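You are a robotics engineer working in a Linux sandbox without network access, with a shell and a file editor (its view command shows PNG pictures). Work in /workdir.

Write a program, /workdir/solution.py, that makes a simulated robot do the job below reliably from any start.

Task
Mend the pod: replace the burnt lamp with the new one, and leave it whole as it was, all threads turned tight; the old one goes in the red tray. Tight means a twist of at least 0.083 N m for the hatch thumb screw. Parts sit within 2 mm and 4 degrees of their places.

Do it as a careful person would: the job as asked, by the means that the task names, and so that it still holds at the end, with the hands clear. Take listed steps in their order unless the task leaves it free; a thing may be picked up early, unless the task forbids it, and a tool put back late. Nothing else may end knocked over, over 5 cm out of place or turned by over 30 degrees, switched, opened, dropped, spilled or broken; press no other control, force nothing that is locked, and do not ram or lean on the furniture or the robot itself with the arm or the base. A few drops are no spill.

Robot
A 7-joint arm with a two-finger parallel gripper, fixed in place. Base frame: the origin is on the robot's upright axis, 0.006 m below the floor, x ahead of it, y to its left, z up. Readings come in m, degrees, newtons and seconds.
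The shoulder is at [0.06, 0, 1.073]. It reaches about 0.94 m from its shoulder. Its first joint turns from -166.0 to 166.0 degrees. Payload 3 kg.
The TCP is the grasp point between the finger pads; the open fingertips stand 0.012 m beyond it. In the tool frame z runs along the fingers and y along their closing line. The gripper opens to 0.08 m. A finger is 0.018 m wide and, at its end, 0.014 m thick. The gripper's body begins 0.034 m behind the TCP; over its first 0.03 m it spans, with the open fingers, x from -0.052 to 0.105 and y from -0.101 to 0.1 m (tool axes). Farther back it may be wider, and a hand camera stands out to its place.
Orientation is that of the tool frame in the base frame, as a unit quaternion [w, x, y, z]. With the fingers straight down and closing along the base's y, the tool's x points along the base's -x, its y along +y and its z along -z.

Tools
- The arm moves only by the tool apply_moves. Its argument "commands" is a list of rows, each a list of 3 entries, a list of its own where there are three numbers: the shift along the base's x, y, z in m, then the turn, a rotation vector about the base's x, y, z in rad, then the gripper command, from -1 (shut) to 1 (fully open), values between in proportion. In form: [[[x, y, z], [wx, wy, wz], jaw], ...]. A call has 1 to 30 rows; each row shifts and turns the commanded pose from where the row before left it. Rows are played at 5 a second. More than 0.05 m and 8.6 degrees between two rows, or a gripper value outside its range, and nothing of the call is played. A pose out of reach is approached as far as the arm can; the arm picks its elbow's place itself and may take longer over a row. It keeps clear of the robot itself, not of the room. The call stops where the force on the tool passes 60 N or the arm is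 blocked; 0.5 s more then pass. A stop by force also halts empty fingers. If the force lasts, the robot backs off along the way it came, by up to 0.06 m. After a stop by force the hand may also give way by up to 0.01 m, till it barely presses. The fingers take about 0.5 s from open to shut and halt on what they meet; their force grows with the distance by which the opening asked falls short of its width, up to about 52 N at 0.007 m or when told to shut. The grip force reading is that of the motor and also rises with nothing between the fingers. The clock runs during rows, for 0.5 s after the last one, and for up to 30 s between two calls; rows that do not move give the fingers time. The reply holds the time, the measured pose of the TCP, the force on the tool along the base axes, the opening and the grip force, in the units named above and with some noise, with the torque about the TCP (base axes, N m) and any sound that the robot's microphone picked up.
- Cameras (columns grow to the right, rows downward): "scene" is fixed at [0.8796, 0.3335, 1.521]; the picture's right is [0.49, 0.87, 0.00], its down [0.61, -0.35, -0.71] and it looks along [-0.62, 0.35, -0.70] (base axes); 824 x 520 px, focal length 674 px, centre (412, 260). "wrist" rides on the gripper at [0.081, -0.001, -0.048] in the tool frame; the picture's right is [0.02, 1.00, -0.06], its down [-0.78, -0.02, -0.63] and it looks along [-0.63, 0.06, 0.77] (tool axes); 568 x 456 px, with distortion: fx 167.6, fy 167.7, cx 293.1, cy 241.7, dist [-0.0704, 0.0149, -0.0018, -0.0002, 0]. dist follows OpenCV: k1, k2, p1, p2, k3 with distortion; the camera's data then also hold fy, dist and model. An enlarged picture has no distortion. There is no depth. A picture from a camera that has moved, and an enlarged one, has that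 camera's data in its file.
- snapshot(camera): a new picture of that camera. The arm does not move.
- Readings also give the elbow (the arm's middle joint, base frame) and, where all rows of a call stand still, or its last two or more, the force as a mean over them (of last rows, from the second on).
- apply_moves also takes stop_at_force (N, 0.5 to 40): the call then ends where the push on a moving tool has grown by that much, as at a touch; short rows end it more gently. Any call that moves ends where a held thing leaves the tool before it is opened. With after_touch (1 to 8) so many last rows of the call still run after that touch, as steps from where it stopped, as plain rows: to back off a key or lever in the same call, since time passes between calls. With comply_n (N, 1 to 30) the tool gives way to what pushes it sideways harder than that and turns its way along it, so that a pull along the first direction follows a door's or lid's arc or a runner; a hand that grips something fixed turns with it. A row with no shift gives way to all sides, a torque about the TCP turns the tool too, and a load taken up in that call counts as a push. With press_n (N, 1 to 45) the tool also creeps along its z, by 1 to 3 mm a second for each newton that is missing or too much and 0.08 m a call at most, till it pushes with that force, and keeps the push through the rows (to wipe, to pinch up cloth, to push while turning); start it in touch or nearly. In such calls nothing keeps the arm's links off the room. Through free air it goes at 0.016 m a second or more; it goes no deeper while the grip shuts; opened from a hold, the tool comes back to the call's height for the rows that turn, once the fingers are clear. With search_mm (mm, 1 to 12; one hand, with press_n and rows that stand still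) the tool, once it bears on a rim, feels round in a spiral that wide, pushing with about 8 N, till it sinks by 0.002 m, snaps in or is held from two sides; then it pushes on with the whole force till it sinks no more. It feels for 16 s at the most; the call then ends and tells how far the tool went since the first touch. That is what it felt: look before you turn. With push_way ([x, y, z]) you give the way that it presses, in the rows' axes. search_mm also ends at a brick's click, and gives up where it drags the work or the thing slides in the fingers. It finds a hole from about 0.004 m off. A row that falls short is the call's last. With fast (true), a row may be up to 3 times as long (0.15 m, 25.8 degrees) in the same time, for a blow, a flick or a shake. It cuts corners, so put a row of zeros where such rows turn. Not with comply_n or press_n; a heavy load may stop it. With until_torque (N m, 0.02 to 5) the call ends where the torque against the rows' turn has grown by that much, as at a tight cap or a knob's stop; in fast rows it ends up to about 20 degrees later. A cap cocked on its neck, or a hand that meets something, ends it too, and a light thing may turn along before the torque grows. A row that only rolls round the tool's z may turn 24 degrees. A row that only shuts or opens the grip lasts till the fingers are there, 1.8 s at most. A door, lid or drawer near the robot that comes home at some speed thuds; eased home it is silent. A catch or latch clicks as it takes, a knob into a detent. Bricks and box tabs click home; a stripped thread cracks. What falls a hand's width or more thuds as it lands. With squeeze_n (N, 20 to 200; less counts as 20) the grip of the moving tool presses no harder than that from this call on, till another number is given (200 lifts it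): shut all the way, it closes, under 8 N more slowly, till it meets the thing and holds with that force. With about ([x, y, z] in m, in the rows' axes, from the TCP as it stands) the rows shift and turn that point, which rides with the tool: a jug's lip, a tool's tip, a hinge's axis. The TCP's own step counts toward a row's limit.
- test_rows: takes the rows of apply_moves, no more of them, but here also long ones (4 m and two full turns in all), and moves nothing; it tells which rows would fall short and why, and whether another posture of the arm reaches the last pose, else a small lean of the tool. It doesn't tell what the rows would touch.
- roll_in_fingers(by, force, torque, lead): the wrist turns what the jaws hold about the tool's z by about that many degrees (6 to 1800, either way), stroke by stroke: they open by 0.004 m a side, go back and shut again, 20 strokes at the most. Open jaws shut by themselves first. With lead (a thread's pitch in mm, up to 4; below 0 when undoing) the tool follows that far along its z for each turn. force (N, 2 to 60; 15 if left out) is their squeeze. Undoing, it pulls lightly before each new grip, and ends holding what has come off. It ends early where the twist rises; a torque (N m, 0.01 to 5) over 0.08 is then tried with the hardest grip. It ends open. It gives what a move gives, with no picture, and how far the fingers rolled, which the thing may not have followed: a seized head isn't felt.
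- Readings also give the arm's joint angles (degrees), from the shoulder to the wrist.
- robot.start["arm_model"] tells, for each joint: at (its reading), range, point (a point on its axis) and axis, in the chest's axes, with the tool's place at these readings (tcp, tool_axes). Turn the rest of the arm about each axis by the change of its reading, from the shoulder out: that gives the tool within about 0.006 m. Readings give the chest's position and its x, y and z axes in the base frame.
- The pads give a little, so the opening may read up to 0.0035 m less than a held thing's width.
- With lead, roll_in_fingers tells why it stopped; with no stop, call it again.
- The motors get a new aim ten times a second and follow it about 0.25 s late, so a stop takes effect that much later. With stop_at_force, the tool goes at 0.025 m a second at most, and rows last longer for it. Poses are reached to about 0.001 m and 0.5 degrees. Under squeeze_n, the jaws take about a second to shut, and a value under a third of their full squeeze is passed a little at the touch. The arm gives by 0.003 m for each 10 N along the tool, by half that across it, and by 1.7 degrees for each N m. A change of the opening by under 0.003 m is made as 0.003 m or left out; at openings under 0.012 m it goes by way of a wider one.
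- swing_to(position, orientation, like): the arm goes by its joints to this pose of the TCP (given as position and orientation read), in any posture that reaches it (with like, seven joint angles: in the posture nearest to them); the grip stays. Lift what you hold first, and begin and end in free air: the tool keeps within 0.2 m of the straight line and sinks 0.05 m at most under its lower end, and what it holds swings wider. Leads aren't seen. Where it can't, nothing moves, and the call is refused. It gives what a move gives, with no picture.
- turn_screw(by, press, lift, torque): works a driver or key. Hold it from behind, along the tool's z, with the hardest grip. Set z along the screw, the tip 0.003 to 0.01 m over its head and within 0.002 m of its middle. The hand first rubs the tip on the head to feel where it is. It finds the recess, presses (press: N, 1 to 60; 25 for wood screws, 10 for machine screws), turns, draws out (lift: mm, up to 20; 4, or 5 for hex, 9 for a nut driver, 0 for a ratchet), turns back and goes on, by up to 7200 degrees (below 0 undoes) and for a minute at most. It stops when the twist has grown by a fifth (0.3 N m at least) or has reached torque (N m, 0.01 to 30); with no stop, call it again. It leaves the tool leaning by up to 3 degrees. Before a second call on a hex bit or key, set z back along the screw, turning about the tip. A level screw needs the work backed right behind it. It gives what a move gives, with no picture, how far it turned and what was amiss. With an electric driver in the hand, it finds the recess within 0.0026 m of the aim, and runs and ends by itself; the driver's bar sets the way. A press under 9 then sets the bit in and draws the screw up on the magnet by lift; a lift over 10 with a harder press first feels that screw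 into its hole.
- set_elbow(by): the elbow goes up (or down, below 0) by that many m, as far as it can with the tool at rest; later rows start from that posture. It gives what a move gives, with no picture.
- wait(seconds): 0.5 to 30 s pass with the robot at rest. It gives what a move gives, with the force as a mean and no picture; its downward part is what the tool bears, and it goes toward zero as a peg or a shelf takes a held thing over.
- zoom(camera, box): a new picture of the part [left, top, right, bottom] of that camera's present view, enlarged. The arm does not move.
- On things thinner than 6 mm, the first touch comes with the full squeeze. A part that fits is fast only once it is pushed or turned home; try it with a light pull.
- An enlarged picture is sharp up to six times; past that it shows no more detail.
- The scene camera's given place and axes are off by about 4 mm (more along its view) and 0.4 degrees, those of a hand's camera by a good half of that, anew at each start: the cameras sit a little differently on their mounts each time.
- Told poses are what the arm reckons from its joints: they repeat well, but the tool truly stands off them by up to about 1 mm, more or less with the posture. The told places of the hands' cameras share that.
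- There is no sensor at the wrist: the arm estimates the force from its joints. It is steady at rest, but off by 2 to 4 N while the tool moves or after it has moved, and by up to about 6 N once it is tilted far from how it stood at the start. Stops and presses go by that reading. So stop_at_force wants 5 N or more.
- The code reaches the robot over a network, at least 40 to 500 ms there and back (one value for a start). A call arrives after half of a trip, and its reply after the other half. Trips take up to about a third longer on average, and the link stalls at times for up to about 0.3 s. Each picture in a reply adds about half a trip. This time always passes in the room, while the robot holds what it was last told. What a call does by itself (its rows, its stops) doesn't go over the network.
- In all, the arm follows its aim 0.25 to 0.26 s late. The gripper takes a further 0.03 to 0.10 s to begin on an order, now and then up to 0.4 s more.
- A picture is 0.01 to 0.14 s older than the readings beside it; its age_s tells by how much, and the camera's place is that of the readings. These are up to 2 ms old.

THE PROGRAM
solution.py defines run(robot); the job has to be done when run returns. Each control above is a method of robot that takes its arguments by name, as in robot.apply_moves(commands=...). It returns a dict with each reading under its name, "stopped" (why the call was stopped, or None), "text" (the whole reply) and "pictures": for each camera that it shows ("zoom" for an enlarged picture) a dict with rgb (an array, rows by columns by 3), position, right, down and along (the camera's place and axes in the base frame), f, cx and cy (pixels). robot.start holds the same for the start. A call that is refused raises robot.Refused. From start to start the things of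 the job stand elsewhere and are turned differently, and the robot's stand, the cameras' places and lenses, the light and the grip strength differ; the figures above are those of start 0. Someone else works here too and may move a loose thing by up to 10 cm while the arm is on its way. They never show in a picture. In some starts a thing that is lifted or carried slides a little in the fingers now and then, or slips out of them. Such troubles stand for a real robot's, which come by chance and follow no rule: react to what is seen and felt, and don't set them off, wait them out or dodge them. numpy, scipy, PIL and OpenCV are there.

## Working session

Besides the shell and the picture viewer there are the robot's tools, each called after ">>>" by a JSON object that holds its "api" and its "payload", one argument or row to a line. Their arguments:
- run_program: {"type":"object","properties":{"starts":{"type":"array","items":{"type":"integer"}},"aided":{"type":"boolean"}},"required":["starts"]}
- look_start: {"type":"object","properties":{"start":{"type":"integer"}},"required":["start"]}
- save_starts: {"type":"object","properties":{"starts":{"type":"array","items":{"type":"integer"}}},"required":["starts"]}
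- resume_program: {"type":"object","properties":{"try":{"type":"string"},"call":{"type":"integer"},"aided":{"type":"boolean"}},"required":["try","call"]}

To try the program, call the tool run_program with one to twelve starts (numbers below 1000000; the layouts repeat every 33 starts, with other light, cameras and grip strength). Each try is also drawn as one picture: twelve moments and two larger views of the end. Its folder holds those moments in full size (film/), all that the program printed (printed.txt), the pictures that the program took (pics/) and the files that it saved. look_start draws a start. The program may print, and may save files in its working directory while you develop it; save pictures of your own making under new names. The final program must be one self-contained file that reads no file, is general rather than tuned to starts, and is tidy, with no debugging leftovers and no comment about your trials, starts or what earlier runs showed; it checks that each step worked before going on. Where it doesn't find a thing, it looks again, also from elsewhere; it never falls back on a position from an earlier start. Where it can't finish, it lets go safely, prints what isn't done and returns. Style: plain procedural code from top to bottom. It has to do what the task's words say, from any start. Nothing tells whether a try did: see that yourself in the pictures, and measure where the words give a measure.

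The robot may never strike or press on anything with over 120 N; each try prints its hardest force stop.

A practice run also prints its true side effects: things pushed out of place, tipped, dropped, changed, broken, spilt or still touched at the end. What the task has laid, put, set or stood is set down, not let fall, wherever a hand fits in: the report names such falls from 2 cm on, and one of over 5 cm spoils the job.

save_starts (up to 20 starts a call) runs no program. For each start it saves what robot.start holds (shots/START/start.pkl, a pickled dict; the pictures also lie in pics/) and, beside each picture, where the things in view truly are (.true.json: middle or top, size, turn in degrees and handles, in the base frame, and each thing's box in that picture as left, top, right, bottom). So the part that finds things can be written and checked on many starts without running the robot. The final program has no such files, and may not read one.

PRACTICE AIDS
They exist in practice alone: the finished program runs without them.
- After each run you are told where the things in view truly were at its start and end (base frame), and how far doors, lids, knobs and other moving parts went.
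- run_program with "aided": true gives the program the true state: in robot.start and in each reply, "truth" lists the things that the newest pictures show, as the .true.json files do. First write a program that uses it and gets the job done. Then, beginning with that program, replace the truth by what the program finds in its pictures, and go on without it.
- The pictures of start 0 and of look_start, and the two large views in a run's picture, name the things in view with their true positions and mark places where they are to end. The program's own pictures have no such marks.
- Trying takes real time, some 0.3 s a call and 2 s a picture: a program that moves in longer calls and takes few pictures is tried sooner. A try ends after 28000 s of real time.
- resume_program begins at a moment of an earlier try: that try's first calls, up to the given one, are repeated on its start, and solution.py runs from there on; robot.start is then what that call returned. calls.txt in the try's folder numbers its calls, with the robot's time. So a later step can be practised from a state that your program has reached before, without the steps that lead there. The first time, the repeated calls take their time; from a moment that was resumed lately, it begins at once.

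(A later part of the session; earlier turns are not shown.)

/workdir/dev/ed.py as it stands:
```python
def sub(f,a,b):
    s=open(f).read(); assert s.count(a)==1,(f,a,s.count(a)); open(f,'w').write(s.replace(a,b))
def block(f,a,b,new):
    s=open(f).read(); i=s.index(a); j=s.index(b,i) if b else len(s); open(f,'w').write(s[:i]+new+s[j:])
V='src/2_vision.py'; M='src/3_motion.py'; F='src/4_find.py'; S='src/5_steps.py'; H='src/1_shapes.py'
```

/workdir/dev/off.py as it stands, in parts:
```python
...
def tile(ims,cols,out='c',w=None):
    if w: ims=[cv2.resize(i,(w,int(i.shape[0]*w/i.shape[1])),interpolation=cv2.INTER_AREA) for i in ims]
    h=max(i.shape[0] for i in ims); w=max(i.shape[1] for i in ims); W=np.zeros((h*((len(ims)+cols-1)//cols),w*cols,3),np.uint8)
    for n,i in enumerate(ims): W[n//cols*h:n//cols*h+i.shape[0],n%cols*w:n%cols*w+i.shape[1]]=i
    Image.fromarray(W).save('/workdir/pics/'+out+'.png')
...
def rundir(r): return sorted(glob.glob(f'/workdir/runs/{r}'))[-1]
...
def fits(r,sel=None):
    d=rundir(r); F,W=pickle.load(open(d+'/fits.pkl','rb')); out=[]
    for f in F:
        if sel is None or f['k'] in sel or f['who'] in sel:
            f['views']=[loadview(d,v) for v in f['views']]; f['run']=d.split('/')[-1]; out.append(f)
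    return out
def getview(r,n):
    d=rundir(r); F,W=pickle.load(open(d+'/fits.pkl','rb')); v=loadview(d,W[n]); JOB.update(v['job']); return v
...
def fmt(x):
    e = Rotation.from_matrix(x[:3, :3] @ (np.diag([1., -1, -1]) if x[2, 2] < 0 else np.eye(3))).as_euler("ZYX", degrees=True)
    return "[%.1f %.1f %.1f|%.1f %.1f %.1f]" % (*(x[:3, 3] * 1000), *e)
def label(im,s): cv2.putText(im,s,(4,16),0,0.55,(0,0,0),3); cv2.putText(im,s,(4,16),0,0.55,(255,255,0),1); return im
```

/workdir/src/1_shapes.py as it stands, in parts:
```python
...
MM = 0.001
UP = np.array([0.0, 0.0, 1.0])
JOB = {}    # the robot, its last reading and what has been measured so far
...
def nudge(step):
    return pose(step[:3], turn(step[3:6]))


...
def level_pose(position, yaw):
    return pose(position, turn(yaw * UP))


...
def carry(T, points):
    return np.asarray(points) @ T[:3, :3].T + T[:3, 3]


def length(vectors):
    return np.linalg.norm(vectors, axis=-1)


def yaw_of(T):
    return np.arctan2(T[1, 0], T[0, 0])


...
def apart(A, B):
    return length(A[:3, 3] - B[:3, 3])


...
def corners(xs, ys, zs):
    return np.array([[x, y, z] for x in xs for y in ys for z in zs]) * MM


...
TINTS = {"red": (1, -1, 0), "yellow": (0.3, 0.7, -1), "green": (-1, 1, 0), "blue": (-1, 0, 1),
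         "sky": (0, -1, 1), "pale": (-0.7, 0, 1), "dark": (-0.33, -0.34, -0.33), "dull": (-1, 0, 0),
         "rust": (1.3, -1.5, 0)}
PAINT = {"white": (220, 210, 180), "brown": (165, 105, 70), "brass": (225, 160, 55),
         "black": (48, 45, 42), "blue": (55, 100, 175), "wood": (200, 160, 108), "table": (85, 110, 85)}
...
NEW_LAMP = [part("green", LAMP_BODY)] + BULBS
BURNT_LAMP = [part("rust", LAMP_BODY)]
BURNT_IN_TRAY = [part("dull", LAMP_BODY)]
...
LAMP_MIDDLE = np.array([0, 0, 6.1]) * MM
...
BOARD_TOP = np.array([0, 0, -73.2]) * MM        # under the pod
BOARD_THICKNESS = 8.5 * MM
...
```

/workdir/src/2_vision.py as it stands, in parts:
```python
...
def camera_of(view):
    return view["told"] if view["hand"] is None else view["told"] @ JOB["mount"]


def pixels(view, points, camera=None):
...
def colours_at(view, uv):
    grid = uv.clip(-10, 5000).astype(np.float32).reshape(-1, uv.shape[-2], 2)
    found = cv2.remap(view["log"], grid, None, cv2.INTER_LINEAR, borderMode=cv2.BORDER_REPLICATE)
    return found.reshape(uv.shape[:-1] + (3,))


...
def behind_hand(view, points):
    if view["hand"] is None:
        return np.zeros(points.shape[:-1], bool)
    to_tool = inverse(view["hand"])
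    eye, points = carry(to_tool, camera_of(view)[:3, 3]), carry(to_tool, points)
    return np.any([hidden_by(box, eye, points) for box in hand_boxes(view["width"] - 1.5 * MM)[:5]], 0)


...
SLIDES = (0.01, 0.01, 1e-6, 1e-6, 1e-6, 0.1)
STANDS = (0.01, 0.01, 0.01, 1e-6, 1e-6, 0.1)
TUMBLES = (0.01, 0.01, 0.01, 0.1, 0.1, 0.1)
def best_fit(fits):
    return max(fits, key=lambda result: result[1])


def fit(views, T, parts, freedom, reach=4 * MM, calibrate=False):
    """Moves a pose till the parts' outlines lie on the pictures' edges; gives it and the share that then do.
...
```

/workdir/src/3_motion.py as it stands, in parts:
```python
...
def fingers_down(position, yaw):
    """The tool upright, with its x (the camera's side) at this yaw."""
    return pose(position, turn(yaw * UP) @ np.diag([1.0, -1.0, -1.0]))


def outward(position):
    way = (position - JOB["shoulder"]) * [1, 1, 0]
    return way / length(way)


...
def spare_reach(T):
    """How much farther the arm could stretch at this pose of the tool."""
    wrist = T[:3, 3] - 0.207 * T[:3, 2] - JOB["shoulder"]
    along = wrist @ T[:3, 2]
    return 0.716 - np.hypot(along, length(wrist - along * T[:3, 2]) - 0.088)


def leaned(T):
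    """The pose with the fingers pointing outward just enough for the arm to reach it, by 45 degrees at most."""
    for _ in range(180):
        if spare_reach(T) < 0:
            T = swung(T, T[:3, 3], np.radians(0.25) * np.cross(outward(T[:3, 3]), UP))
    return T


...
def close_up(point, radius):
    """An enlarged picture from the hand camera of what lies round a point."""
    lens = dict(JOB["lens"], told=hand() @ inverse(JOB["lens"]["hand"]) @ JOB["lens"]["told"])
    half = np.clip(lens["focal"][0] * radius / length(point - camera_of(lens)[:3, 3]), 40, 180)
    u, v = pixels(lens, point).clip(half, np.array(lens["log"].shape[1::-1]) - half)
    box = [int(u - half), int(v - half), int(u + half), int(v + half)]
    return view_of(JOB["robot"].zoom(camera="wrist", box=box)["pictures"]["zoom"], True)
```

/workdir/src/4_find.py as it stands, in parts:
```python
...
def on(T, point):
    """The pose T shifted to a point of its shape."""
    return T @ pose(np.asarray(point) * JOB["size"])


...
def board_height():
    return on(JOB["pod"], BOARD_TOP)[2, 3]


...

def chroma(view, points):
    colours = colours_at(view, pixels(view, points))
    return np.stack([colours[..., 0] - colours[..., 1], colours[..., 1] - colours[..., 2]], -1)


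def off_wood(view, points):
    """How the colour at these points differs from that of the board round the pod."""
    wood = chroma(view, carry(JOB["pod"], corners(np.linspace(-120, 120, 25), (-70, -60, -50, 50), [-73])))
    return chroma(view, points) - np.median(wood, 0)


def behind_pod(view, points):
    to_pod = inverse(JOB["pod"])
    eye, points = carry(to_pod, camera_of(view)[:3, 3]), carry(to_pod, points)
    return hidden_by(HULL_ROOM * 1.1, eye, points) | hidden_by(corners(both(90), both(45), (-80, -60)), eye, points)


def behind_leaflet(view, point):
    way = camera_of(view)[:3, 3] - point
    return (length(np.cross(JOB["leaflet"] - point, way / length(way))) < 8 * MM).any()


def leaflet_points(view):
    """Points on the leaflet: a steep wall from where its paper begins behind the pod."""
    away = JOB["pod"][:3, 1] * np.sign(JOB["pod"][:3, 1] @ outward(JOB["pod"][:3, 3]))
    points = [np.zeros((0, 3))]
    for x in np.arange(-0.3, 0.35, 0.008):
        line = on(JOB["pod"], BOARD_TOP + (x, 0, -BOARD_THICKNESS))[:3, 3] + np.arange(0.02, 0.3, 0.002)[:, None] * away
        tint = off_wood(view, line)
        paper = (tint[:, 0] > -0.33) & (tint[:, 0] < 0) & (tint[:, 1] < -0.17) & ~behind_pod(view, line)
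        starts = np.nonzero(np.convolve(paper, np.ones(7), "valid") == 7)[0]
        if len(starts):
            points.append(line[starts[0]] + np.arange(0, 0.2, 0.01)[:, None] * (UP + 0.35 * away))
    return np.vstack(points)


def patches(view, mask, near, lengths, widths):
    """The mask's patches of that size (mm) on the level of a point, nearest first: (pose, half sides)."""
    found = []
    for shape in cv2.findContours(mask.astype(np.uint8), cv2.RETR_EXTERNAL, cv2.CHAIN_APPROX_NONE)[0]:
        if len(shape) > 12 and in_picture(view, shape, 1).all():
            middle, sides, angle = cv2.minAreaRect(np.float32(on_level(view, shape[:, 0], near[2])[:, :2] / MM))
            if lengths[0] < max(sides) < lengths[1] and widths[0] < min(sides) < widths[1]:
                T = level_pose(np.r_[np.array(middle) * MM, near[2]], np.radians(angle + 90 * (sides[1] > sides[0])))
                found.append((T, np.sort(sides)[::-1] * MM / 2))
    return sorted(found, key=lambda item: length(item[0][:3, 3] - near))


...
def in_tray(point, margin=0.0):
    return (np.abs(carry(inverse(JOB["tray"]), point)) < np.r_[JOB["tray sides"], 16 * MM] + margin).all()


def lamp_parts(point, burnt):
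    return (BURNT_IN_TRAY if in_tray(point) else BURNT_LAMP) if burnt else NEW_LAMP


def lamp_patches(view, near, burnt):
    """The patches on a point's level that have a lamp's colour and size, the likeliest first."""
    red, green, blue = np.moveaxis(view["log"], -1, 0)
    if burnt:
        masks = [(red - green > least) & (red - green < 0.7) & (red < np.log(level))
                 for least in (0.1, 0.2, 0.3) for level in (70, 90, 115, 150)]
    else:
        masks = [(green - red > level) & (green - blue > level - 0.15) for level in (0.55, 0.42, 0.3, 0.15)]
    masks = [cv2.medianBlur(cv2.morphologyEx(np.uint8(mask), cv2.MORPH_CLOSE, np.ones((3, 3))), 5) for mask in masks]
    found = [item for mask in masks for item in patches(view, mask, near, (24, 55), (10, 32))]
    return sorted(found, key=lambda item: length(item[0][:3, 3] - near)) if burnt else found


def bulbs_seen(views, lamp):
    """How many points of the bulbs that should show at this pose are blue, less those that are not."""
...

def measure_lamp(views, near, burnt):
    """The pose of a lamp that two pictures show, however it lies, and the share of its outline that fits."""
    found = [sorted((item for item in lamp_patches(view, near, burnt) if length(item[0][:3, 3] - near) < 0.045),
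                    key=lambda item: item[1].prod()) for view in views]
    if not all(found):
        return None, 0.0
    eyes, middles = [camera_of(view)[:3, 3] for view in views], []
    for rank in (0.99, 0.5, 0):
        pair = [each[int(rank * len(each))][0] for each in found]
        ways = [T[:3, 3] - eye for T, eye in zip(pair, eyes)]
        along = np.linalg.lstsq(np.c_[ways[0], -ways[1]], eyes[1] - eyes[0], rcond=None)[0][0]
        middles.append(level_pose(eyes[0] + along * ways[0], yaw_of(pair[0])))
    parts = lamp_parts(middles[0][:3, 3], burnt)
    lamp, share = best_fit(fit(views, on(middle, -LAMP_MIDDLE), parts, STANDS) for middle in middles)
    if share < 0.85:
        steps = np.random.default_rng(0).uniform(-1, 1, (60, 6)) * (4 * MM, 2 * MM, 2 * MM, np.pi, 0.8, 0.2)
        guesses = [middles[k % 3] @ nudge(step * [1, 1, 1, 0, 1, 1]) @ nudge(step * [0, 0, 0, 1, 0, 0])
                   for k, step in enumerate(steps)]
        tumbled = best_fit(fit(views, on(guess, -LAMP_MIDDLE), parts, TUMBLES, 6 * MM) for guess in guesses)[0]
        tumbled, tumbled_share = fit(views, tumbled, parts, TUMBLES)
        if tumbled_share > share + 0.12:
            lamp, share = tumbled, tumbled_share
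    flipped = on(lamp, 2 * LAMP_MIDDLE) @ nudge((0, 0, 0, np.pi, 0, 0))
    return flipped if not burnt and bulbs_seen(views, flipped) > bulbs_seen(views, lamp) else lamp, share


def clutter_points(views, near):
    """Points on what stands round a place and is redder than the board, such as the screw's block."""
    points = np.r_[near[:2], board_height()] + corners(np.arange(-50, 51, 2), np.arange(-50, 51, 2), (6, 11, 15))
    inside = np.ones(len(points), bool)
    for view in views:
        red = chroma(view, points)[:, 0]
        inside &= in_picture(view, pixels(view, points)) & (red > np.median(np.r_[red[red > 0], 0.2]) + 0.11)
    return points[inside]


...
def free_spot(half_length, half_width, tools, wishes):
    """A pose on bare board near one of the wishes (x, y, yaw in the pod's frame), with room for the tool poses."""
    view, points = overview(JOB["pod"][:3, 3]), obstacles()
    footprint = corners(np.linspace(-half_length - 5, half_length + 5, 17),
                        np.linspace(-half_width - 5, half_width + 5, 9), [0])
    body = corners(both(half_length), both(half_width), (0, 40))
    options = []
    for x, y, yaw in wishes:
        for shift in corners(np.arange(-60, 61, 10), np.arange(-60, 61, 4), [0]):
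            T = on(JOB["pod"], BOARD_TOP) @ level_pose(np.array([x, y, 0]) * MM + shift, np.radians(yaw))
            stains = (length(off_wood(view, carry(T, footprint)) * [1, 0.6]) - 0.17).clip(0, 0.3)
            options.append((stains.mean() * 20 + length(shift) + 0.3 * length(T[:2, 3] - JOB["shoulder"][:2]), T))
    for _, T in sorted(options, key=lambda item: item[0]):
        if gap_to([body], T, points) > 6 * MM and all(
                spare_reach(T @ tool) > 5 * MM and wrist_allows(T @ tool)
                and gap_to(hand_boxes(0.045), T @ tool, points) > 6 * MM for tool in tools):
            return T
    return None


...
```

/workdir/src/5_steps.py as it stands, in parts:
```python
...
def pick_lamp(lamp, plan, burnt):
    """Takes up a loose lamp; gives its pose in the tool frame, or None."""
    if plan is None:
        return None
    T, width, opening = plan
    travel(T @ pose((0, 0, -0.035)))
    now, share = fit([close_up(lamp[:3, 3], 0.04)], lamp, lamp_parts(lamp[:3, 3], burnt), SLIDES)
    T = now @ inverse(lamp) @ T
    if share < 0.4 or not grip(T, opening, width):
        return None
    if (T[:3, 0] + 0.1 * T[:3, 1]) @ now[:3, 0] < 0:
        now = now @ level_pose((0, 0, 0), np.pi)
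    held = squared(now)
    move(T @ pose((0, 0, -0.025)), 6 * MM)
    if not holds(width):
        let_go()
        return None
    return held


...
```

```bash
cd /workdir && for s in 025_start29 025_start32; do dev/lg $s '> lay_in_tray' '< scrap' | grep -E "TRUE (burnt|red)|see_tray|measure"; done; python - <<'E'
exec(open('/workdir/dev/off.py').read())
ims=[]
for r,ns in (('025_start29',(139,141)),('025_start32',(149,151)),('029_start51',(136,138)),('029_start47',(157,163)),('029_start53',(193,217))):
    W=pickle.load(open(rundir(r)+'/fits.pkl','rb'))[1]
    for n in ns:
        n=min(W,key=lambda k:abs(k-n-.1)); v=getview(r,n); im=v['rgb'].copy()
        c=np.array(v['truth']['new lamp' if '53' in r else 'burnt lamp'][0]); cv2.circle(im,tuple(map(int,pixels(v,c))),12,(255,0,255),1)
        if '025' in r: print(r,fmt(JOB['tray']),[(fmt(T),(s*2000).round()) for T,s in lamp_patches(v,c,True)])
        ims.append(label(im,f'{r} {n}'))
tile(ims,4,w=380)
E
```

```text
 TRUE burnt lamp [0.118 0.77 0.821] -40.0 1 [0.814 0.827]
 < see_tray True
 TRUE burnt lamp [0.117 0.771 0.78] -40.0 1 [0.774 0.787]
 TRUE burnt lamp [0.117 0.771 0.763] -40.0 1 [0.756 0.769]
 TRUE burnt lamp [0.118 0.772 0.75] -40.0 1 [0.744 0.757]
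 TRUE red tray [0.118 0.772 0.748] -125.0 0 [0.74 0.755]
 TRUE burnt lamp [0.118 0.772 0.75] -40.0 0 [0.744 0.757]
 > measure_lamp #141
 fit61 measure_lamp 0.83 [117.7 772.3 744.0|140.2] d [-2.0 -2.0 -0.6|-0.2] 
 fit62 measure_lamp 0.61 [119.0 774.3 743.0|140.4 0.3 -33.9] d [-1.7 2.3 -2.4|0.2 0.3 11.1] 
 fit63 measure_lamp 0.87 [117.9 772.2 744.1|140.8 1.9 -0.1] d [-2.2 -2.1 -0.4|0.4 1.9 -0.1] 
 fit64 measure_lamp 0.62 [114.0 768.3 743.8|140.4 0.3 44.5] d [-1.6 -2.5 -1.2|-0.2 0.2 -0.5] 
 fit65 measure_lamp 0.63 [114.1 768.3 748.8|140.4 1.0 70.9] d [-1.7 -2.0 2.8|-1.0 0.0 -19.1] 
 < measure_lamp ([117.7 772.3 744.0|140.2] 0.8261)
 < see_tray True
 TRUE burnt lamp [-0.009 0.737 0.832] -30.0 0 [0.826 0.839]
 < see_tray True
 TRUE burnt lamp [-0.01 0.738 0.792] -30.0 0 [0.785 0.798]
 TRUE burnt lamp [-0.011 0.738 0.774] -30.0 0 [0.768 0.78]
 TRUE burnt lamp [-0.011 0.739 0.762] -30.0 0 [0.756 0.769]
 > measure_lamp #151
 fit68 measure_lamp 0.72 [-10.7 738.6 755.5|150.4] d [-1.8 0.1 -0.7|-13.9] 
 fit69 measure_lamp 0.62 [-9.5 741.3 755.4|150.5 0.2 -38.3] d [-2.3 2.9 -0.7|-9.7 9.8 5.9] 
 fit70 measure_lamp 0.84 [-10.2 738.4 756.1|151.2 3.8 1.5] d [-2.4 0.1 -0.1|-13.1 3.8 1.5] 
 fit71 measure_lamp 0.60 [-12.8 734.3 755.9|151.4 2.7 39.5] d [-1.0 -1.2 -1.7|-11.1 -7.1 -4.5] 
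 fit72 measure_lamp 0.62 [-13.5 734.1 760.9|150.5 0.7 70.8] d [-0.4 -1.5 1.1|-0.7 -13.8 -19.0] 
 < measure_lamp ([-10.7 738.6 755.5|150.4] 0.7217)
 < see_tray True
025_start29 [118.4 771.3 752.6|54.2 0.0 0.0] [('[117.3 772.7 750.0|139.4 0.0 0.0]', array([40., 17.])), ('[117.3 772.7 750.0|139.4 0.0 0.0]', array([40., 17.])), ('[116.0 773.7 750.0|139.1 0.0 0.0]', array([43., 18.])), ('[116.1 773.9 750.0|139.6 0.0 0.0]', array([43., 18.])), ('[113.2 792.7 750.0|54.5 0.0 0.0]', array([43., 26.])), ('[103.4 789.9 750.0|111.3 0.0 0.0]', array([32., 26.]))]
025_start29 [118.4 771.3 752.6|54.2 0.0 0.0] [('[117.8 771.8 750.0|140.1 0.0 0.0]', array([37., 20.])), ('[117.8 771.7 750.0|140.7 0.0 0.0]', array([37., 20.])), ('[117.8 771.6 750.0|140.3 0.0 0.0]', array([37., 20.])), ('[117.8 771.6 750.0|140.3 0.0 0.0]', array([37., 20.])), ('[117.8 771.5 750.0|141.0 0.0 0.0]', array([37., 21.])), ('[117.8 771.5 750.0|140.5 0.0 0.0]', array([37., 21.])), ('[117.7 771.5 750.0|140.5 0.0 0.0]', array([37., 21.])), ('[117.7 771.5 750.0|141.0 0.0 0.0]', array([37., 21.]))]
025_start32 [-10.5 739.2 763.6|10.4 0.0 0.0] [('[-10.8 739.0 762.0|151.1 0.0 0.0]', array([40., 17.])), ('[-10.7 739.5 762.0|154.9 0.0 0.0]', array([42., 20.])), ('[-13.7 740.3 762.0|155.8 0.0 0.0]', array([48., 21.])), ('[-20.9 747.4 762.0|17.6 0.0 0.0]', array([35., 19.])), ('[-28.9 744.4 762.0|161.1 0.0 0.0]', array([52., 26.])), ('[-38.1 748.9 762.0|82.2 0.0 0.0]', array([28., 27.]))]
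025_start32 [-10.5 739.2 763.6|10.4 0.0 0.0] [('[-11.0 738.9 762.0|150.8 0.0 0.0]', array([40., 22.])), ('[-11.1 738.8 762.0|150.4 0.0 0.0]', array([40., 21.])), ('[-11.1 738.8 762.0|151.8 0.0 0.0]', array([40., 22.])), ('[-11.2 738.7 762.0|151.2 0.0 0.0]', array([40., 21.])), ('[-11.0 738.5 762.0|150.7 0.0 0.0]', array([38., 20.])), ('[-10.5 738.3 762.0|150.3 0.0 0.0]', array([37., 20.])), ('[-9.8 744.1 762.0|170.0 0.0 0.0]', array([39., 18.])), ('[-19.7 748.4 762.0|17.9 0.0 0.0]', array([28., 14.])), ('[-17.6 750.0 762.0|7.9 0.0 0.0]', array([24., 11.])), ('[-19.6 748.6 762.0|16.8 0.0 0.0]', array([28., 14.])), ('[37.6 749.2 762.0|100.3 0.0 0.0]', array([54., 13.]))]
```

View /workdir/pics/c.png

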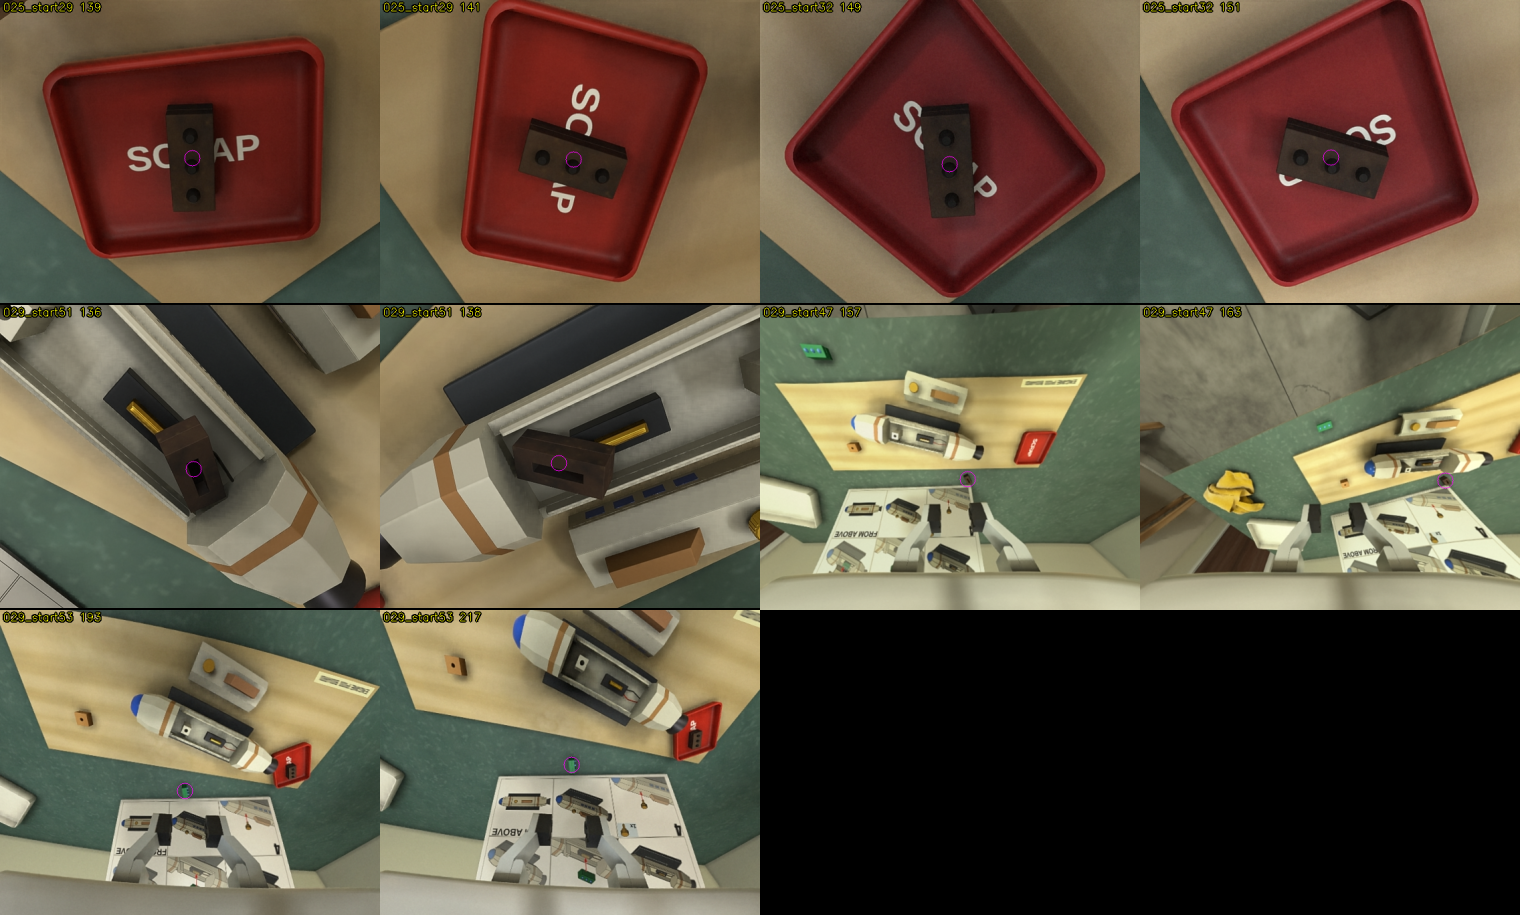

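```bash
cd /workdir && cat > /tmp/e.py <<'E'
exec(open('dev/ed.py').read())
block(F,'def measure_lamp','def clutter_points','''def lamp_guesses(views, near, burnt):
    """A few level poses for a lamp's middle, from the patches on which two pictures agree best."""
    first, second = ([T for T, _ in lamp_patches(view, near, burnt) if length(T[:3, 3] - near) < 0.045]
                     for view in views)
    eye, other_eye = (camera_of(view)[:3, 3] for view in views)
    pairs, guesses = [], []
    for A in first:
        for B in second:
            ways = np.c_[A[:3, 3] - eye, other_eye - B[:3, 3]]
            along = np.linalg.lstsq(ways, other_eye - eye, rcond=None)[0]
            miss = length(eye + ways @ along - other_eye) + 0.02 * abs(np.sin(yaw_of(A) - yaw_of(B)))
            pairs.append((miss, level_pose(eye + along[0] * ways[:, 0], yaw_of(A))))
    for _, T in sorted(pairs, key=lambda item: item[0]):
        if all(apart(T, other) > 2.5 * MM for other in guesses):
            guesses.append(T)
    return guesses[:5]


def fit_lamp(views, T, burnt, freedom, reach=4 * MM):
    in_red = burnt and in_tray(on(T, LAMP_MIDDLE)[:3, 3])
    return fit(views, T, BURNT_IN_TRAY if in_red else BURNT_LAMP if burnt else NEW_LAMP, freedom, reach)


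def measure_lamp(views, near, burnt):
    """The pose of a lamp that two pictures show, however it lies, and the share of its outline that fits."""
    middles = lamp_guesses(views, near, burnt)
    if not middles:
        return None, 0.0
    lamp, share = best_fit(fit_lamp(views, on(T, -LAMP_MIDDLE), burnt, STANDS) for T in middles)
    if share < 0.85:
        steps = np.random.default_rng(0).uniform(-1, 1, (80, 6)) * (4 * MM, 2 * MM, 2 * MM, np.pi, 0.8, 0.2)
        guesses = [middles[k % len(middles)] @ nudge(step * [1, 1, 1, 0, 1, 1]) @ nudge(step * [0, 0, 0, 1, 0, 0])
                   for k, step in enumerate(steps)]
        tumbled = best_fit(fit_lamp(views, on(T, -LAMP_MIDDLE), burnt, TUMBLES, 6 * MM) for T in guesses)[0]
        tumbled, tumbled_share = fit_lamp(views, tumbled, burnt, TUMBLES)
        if tumbled_share > share + 0.12:
            lamp, share = tumbled, tumbled_share
    flipped = on(lamp, 2 * LAMP_MIDDLE) @ nudge((0, 0, 0, np.pi, 0, 0))
    return flipped if not burnt and bulbs_seen(views, flipped) > bulbs_seen(views, lamp) else lamp, share


''')
block(F,'def lamp_parts','def lamp_patches','')
sub(S,'fit([close_up(lamp[:3, 3], 0.04)], lamp, lamp_parts(lamp[:3, 3], burnt), SLIDES)','fit_lamp([close_up(lamp[:3, 3], 0.04)], lamp, burnt, SLIDES)')
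E
python /tmp/e.py; echo " fit_lamp lamp_guesses" >> dev/skip.txt;  OMP_NUM_THREADS=1 python dev/t51.py '02[34579]_*'; python - <<'E'
exec(open('/workdir/dev/off.py').read())
for r,ns in (('029_start51',(136,138)),('029_start47',(157,163)),('029_start53',(193,217))):
    for n in ns:
        v=getview(r,n); b='53' not in r
        c=np.array(v['truth']['burnt lamp' if b else 'new lamp'][0]); near=np.r_[c[:2],board_height()+.005] if '51' not in r else c
        print(r,n,c,[(fmt(T),(s*2000).round(),behind_leaflet(v,T[:3,3]),round(spare_reach(leaned(fingers_down(T[:3,3],0))),3)) for T,s in lamp_patches(v,near,b) if length(T[:3,3]-c)<.04][:3], length(JOB['leaflet']-c).min())
E
```

```text
burnt 50 share [0.73  0.829 0.96 ] err [0.95 1.81 2.2 ] t 0.48200000000000004
burnt_bay 21 share [0.   0.7  0.81] err [ 1.4  2.7 99. ] t 1.4666666666666668
    burnt_bay 027_start52 145 0.81 2.7 0 159 158 1.5
    burnt_bay 027_start52 179 0.27 9.5 15 0 90 1.5
    burnt_bay 029_start51 136 0 99 0 0 154 0
new 91 share [0.61 0.8  0.92] err [1.  1.6 3. ] t 1.613186813186813
    new 023_start5 147 0.95 3.0 0 0 0 0.1
    new 029_start51 207 0.61 0.4 -1 170 180 4.4
new_bay 48 share [0.68  0.777 0.865] err [1.05 1.53 2.2 ] t 2.24375
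pry 58 share [0.89 0.93 0.96] err [0. 0. 0.] t 0.0
029_start51 136 [0.259 0.738 0.797] [('[265.5 733.6 797.0|151.4 0.0 0.0]', array([52., 19.]), np.False_, np.float64(0.039)), ('[265.9 733.8 797.0|153.2 0.0 0.0]', array([52., 20.]), np.False_, np.float64(0.038)), ('[266.4 734.1 797.0|155.7 0.0 0.0]', array([51., 21.]), np.False_, np.float64(0.038))] 0.17713004788041034
029_start51 138 [0.259 0.738 0.797] [] 0.17713004788041034
029_start47 157 [0.19  0.9   0.752] [('[192.2 895.4 759.4|118.5 0.0 0.0]', array([36., 12.]), np.True_, np.float64(-0.017)), ('[192.2 895.4 759.4|118.5 0.0 0.0]', array([36., 12.]), np.True_, np.float64(-0.017)), ('[192.4 894.0 759.4|118.6 0.0 0.0]', array([33., 11.]), np.True_, np.float64(-0.016))] 0.02685303752510297
029_start47 163 [0.19  0.9   0.752] [('[198.6 890.2 759.4|125.0 0.0 0.0]', array([43., 15.]), np.True_, np.float64(-0.013)), ('[198.6 890.2 759.4|125.0 0.0 0.0]', array([43., 15.]), np.True_, np.float64(-0.013)), ('[202.2 887.2 759.4|125.5 0.0 0.0]', array([34., 12.]), np.True_, np.float64(-0.011))] 0.02685303752510297
029_start53 193 [0.246 0.837 0.745] [('[248.8 832.5 751.8|104.3 0.0 0.0]', array([44., 13.]), np.True_, np.float64(0.0)), ('[249.0 831.7 751.8|104.4 0.0 0.0]', array([47., 17.]), np.True_, np.float64(0.0))] 0.05171628213831028
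029_start53 217 [0.246 0.837 0.745] [('[247.4 834.3 751.8|98.3 0.0 0.0]', array([43., 12.]), np.True_, np.float64(0.0)), ('[247.9 835.5 751.8|105.3 0.0 0.0]', array([45., 16.]), np.True_, np.float64(0.0))] 0.05171628213831028
```

```bash
cd /workdir && cat > dev/t55.py <<'E'
exec(open('/workdir/dev/off.py').read())
ims=[]
for d in sorted(glob.glob('runs/'+sys.argv[1])):
    F,W=pickle.load(open(d+'/fits.pkl','rb'))
    n=max(n for n in W if 'survey' in W[n]['stack']); v=getview(d[5:],n); P=leaflet_points(v); im=v['rgb'].copy()
    for p in P[::20]: cv2.circle(im,tuple(map(int,pixels(v,p))),2,(255,0,255),-1)
    ims.append(label(im[110:400].copy(),d[5:]))
tile(ims,4,w=390)
E
python dev/t55.py '02[59]_*'
```

```text
(no output)
```

View /workdir/pics/c.png

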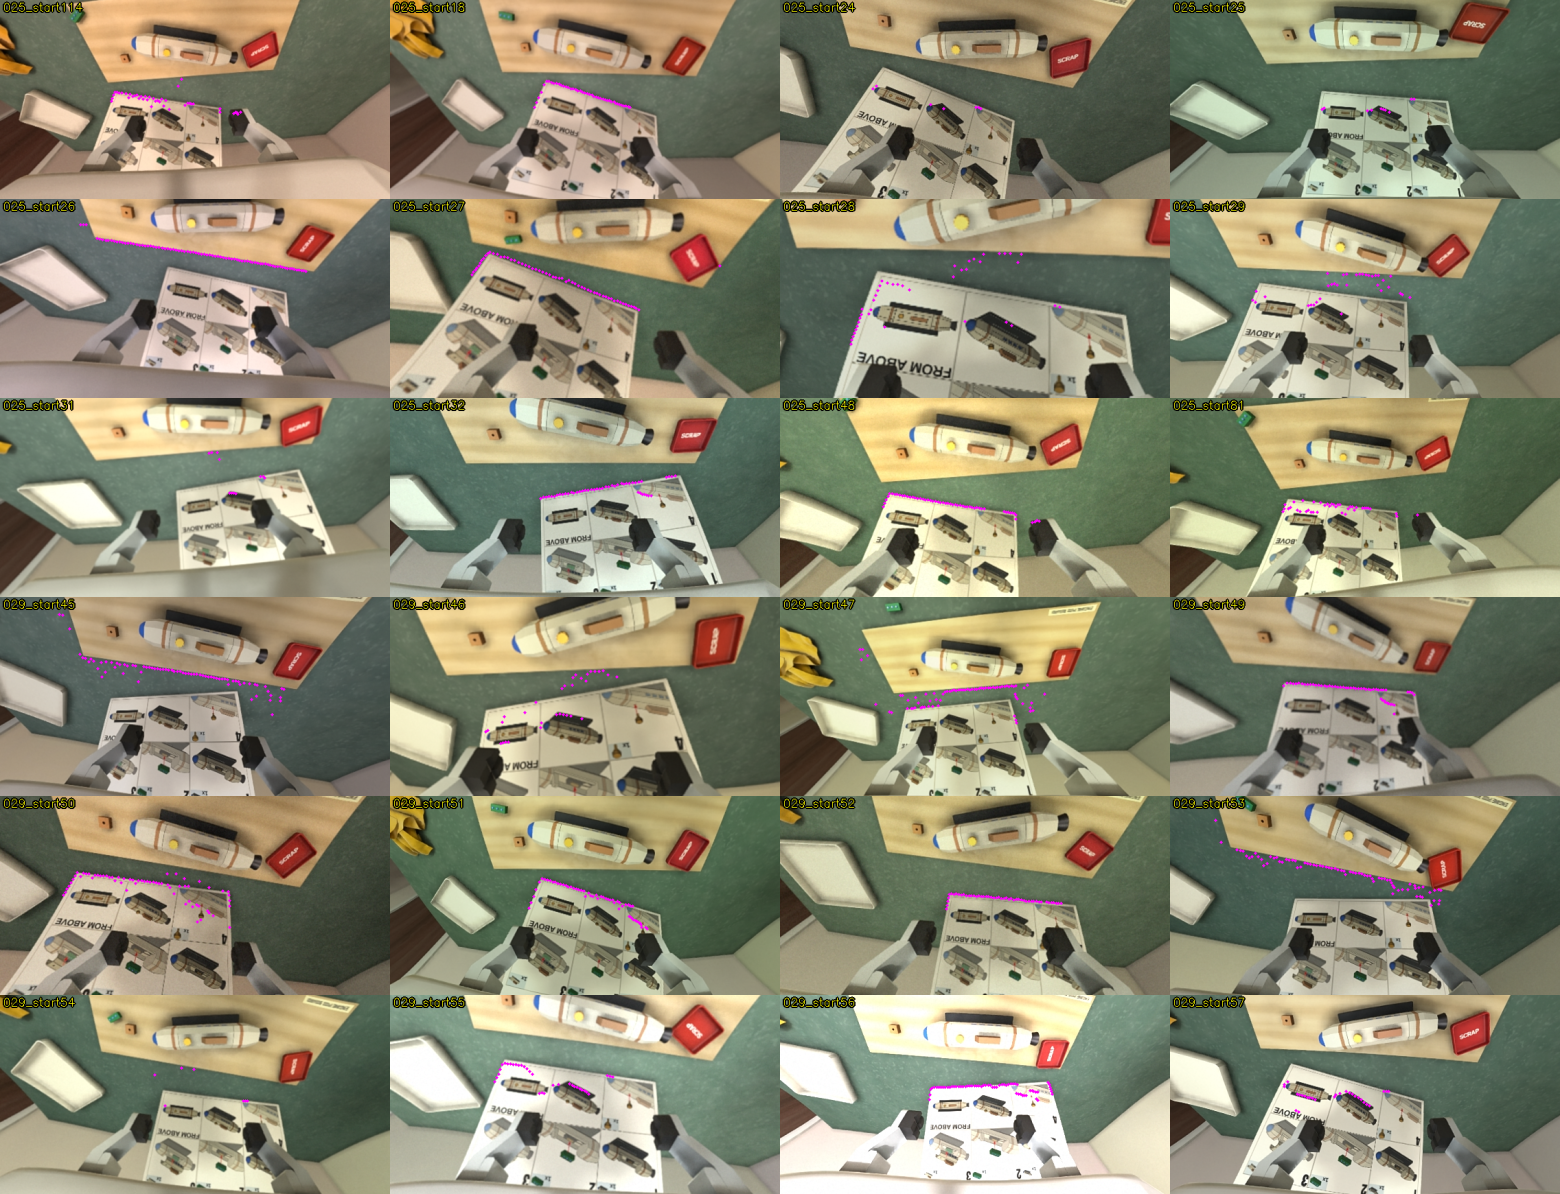

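```bash
cd /workdir && cat > /tmp/e.py <<'E'
exec(open('dev/ed.py').read())
block(F,'def chroma','def behind_pod','''def off_wood(view, points):
    """By how much these points are redder, yellower and brighter in blue than the board round the pod."""
    board = carry(JOB["pod"], corners(np.linspace(-120, 120, 25), (-70, -60, -50, 50), [-73]))
    wood = np.median(colours_at(view, pixels(view, board)) @ CHROMA, 0)
    return colours_at(view, pixels(view, points)) @ CHROMA - wood


''')
sub(H,'PAINT = {','CHROMA = np.array([[1, 0, 0], [-1, 1, 0], [0, -1, 1]])\nPAINT = {')
sub(F,'red = chroma(view, points)[:, 0]','red = colours_at(view, pixels(view, points)) @ TINTS["red"]')
sub(F,'* [1, 0.6])','* [1, 0.6, 0])')
block(F,'def leaflet_points','def patches','''def leaflet_points(view):
    """Points on the leaflet: a steep wall from where its paper begins behind the pod."""
    away = JOB["pod"][:3, 1] * np.sign(JOB["pod"][:3, 1] @ outward(JOB["pod"][:3, 3]))
    points = [np.zeros((0, 3))]
    for x in np.arange(-0.3, 0.35, 0.008):
        line = on(JOB["pod"], BOARD_TOP + (x, 0, -BOARD_THICKNESS))[:3, 3] + np.arange(20, 300, 2)[:, None] * MM * away
        _, yellower, brighter = off_wood(view, line).T
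        paper = (yellower < -0.1) & (brighter > 0.1) & ~behind_pod(view, line) & ~behind_hand(view, line)
        starts = np.nonzero(np.convolve(paper, np.ones(7), "valid") >= 6)[0]
        if len(starts):
            points.append(line[starts[0]] + np.arange(0, 0.2, 0.01)[:, None] * (UP + 0.35 * away))
    return np.vstack(points)


''')
E
python /tmp/e.py; python dev/t55.py '02[59]_*'
```

```text
(no output)
```

View /workdir/pics/c.png

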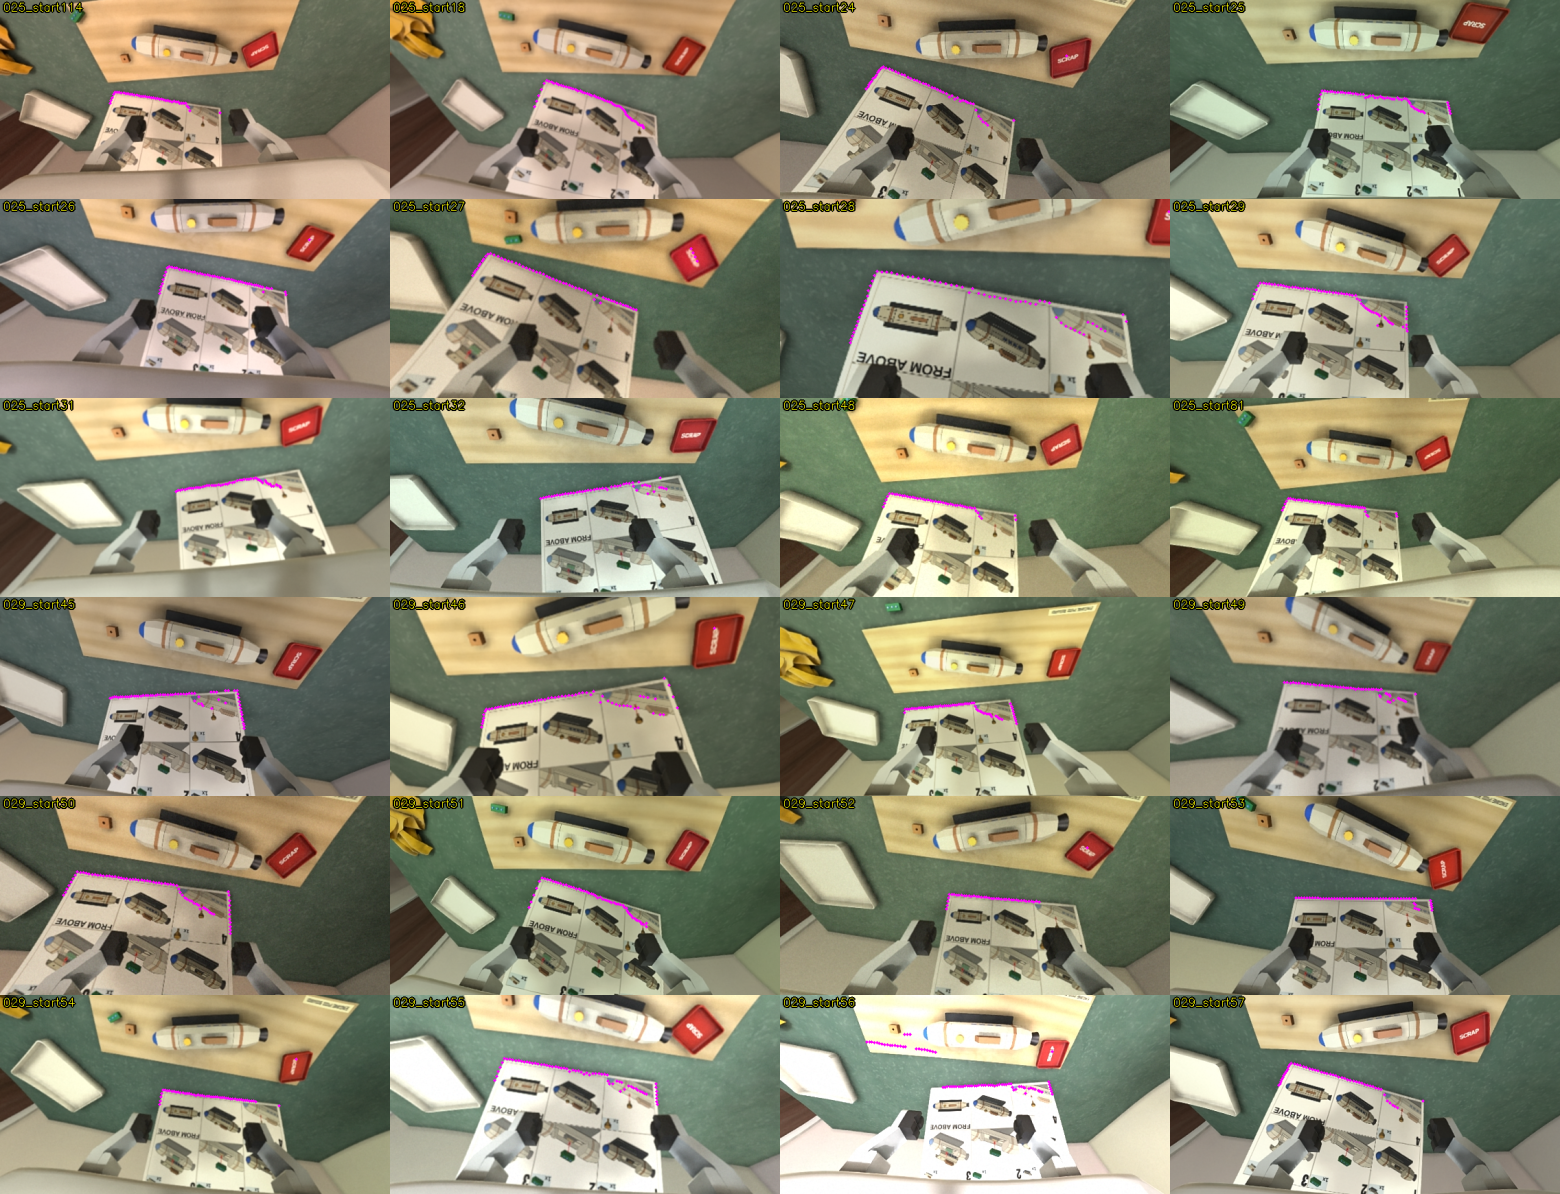

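```bash
cd /workdir && cat > /tmp/e.py <<'E'
exec(open('dev/ed.py').read())
block(F,'def leaflet_points','def patches','''def leaflet_points(view):
    """Points on the leaflet: a steep wall from the near edge of the largest sheet of paper behind the pod."""
    away = JOB["pod"][:3, 1] * np.sign(JOB["pod"][:3, 1] @ outward(JOB["pod"][:3, 3]))
    near_edge = carry(on(JOB["pod"], BOARD_TOP), corners(np.arange(-300, 350, 4), [0], [-BOARD_THICKNESS / MM]))
    table = near_edge[:, None] + np.arange(0.02, 0.35, 0.002)[:, None] * away
    _, yellower, brighter = np.moveaxis(off_wood(view, table), -1, 0)
    paper = (yellower < -0.1) & (brighter > 0.1) & ~behind_pod(view, table) & ~behind_hand(view, table)
    shapes = cv2.findContours(np.uint8(paper), cv2.RETR_EXTERNAL, cv2.CHAIN_APPROX_SIMPLE)[0]
    sheet = np.zeros(paper.shape, np.uint8)
    if shapes:
        cv2.fillConvexPoly(sheet, cv2.convexHull(max(shapes, key=cv2.contourArea)), 1)
    foot = table[np.arange(len(table)), sheet.argmax(1)][sheet.any(1)][::2]
    return (foot[:, None] + np.arange(0, 0.2, 0.01)[:, None] * (UP + 0.35 * away)).reshape(-1, 3)


''')
E
python /tmp/e.py; sed -i 's/tile(ims,4,w=390)/tile(ims,6,w=260)/' dev/t55.py; python dev/t55.py '02[34569]_*'
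```

```text
(no output)
```

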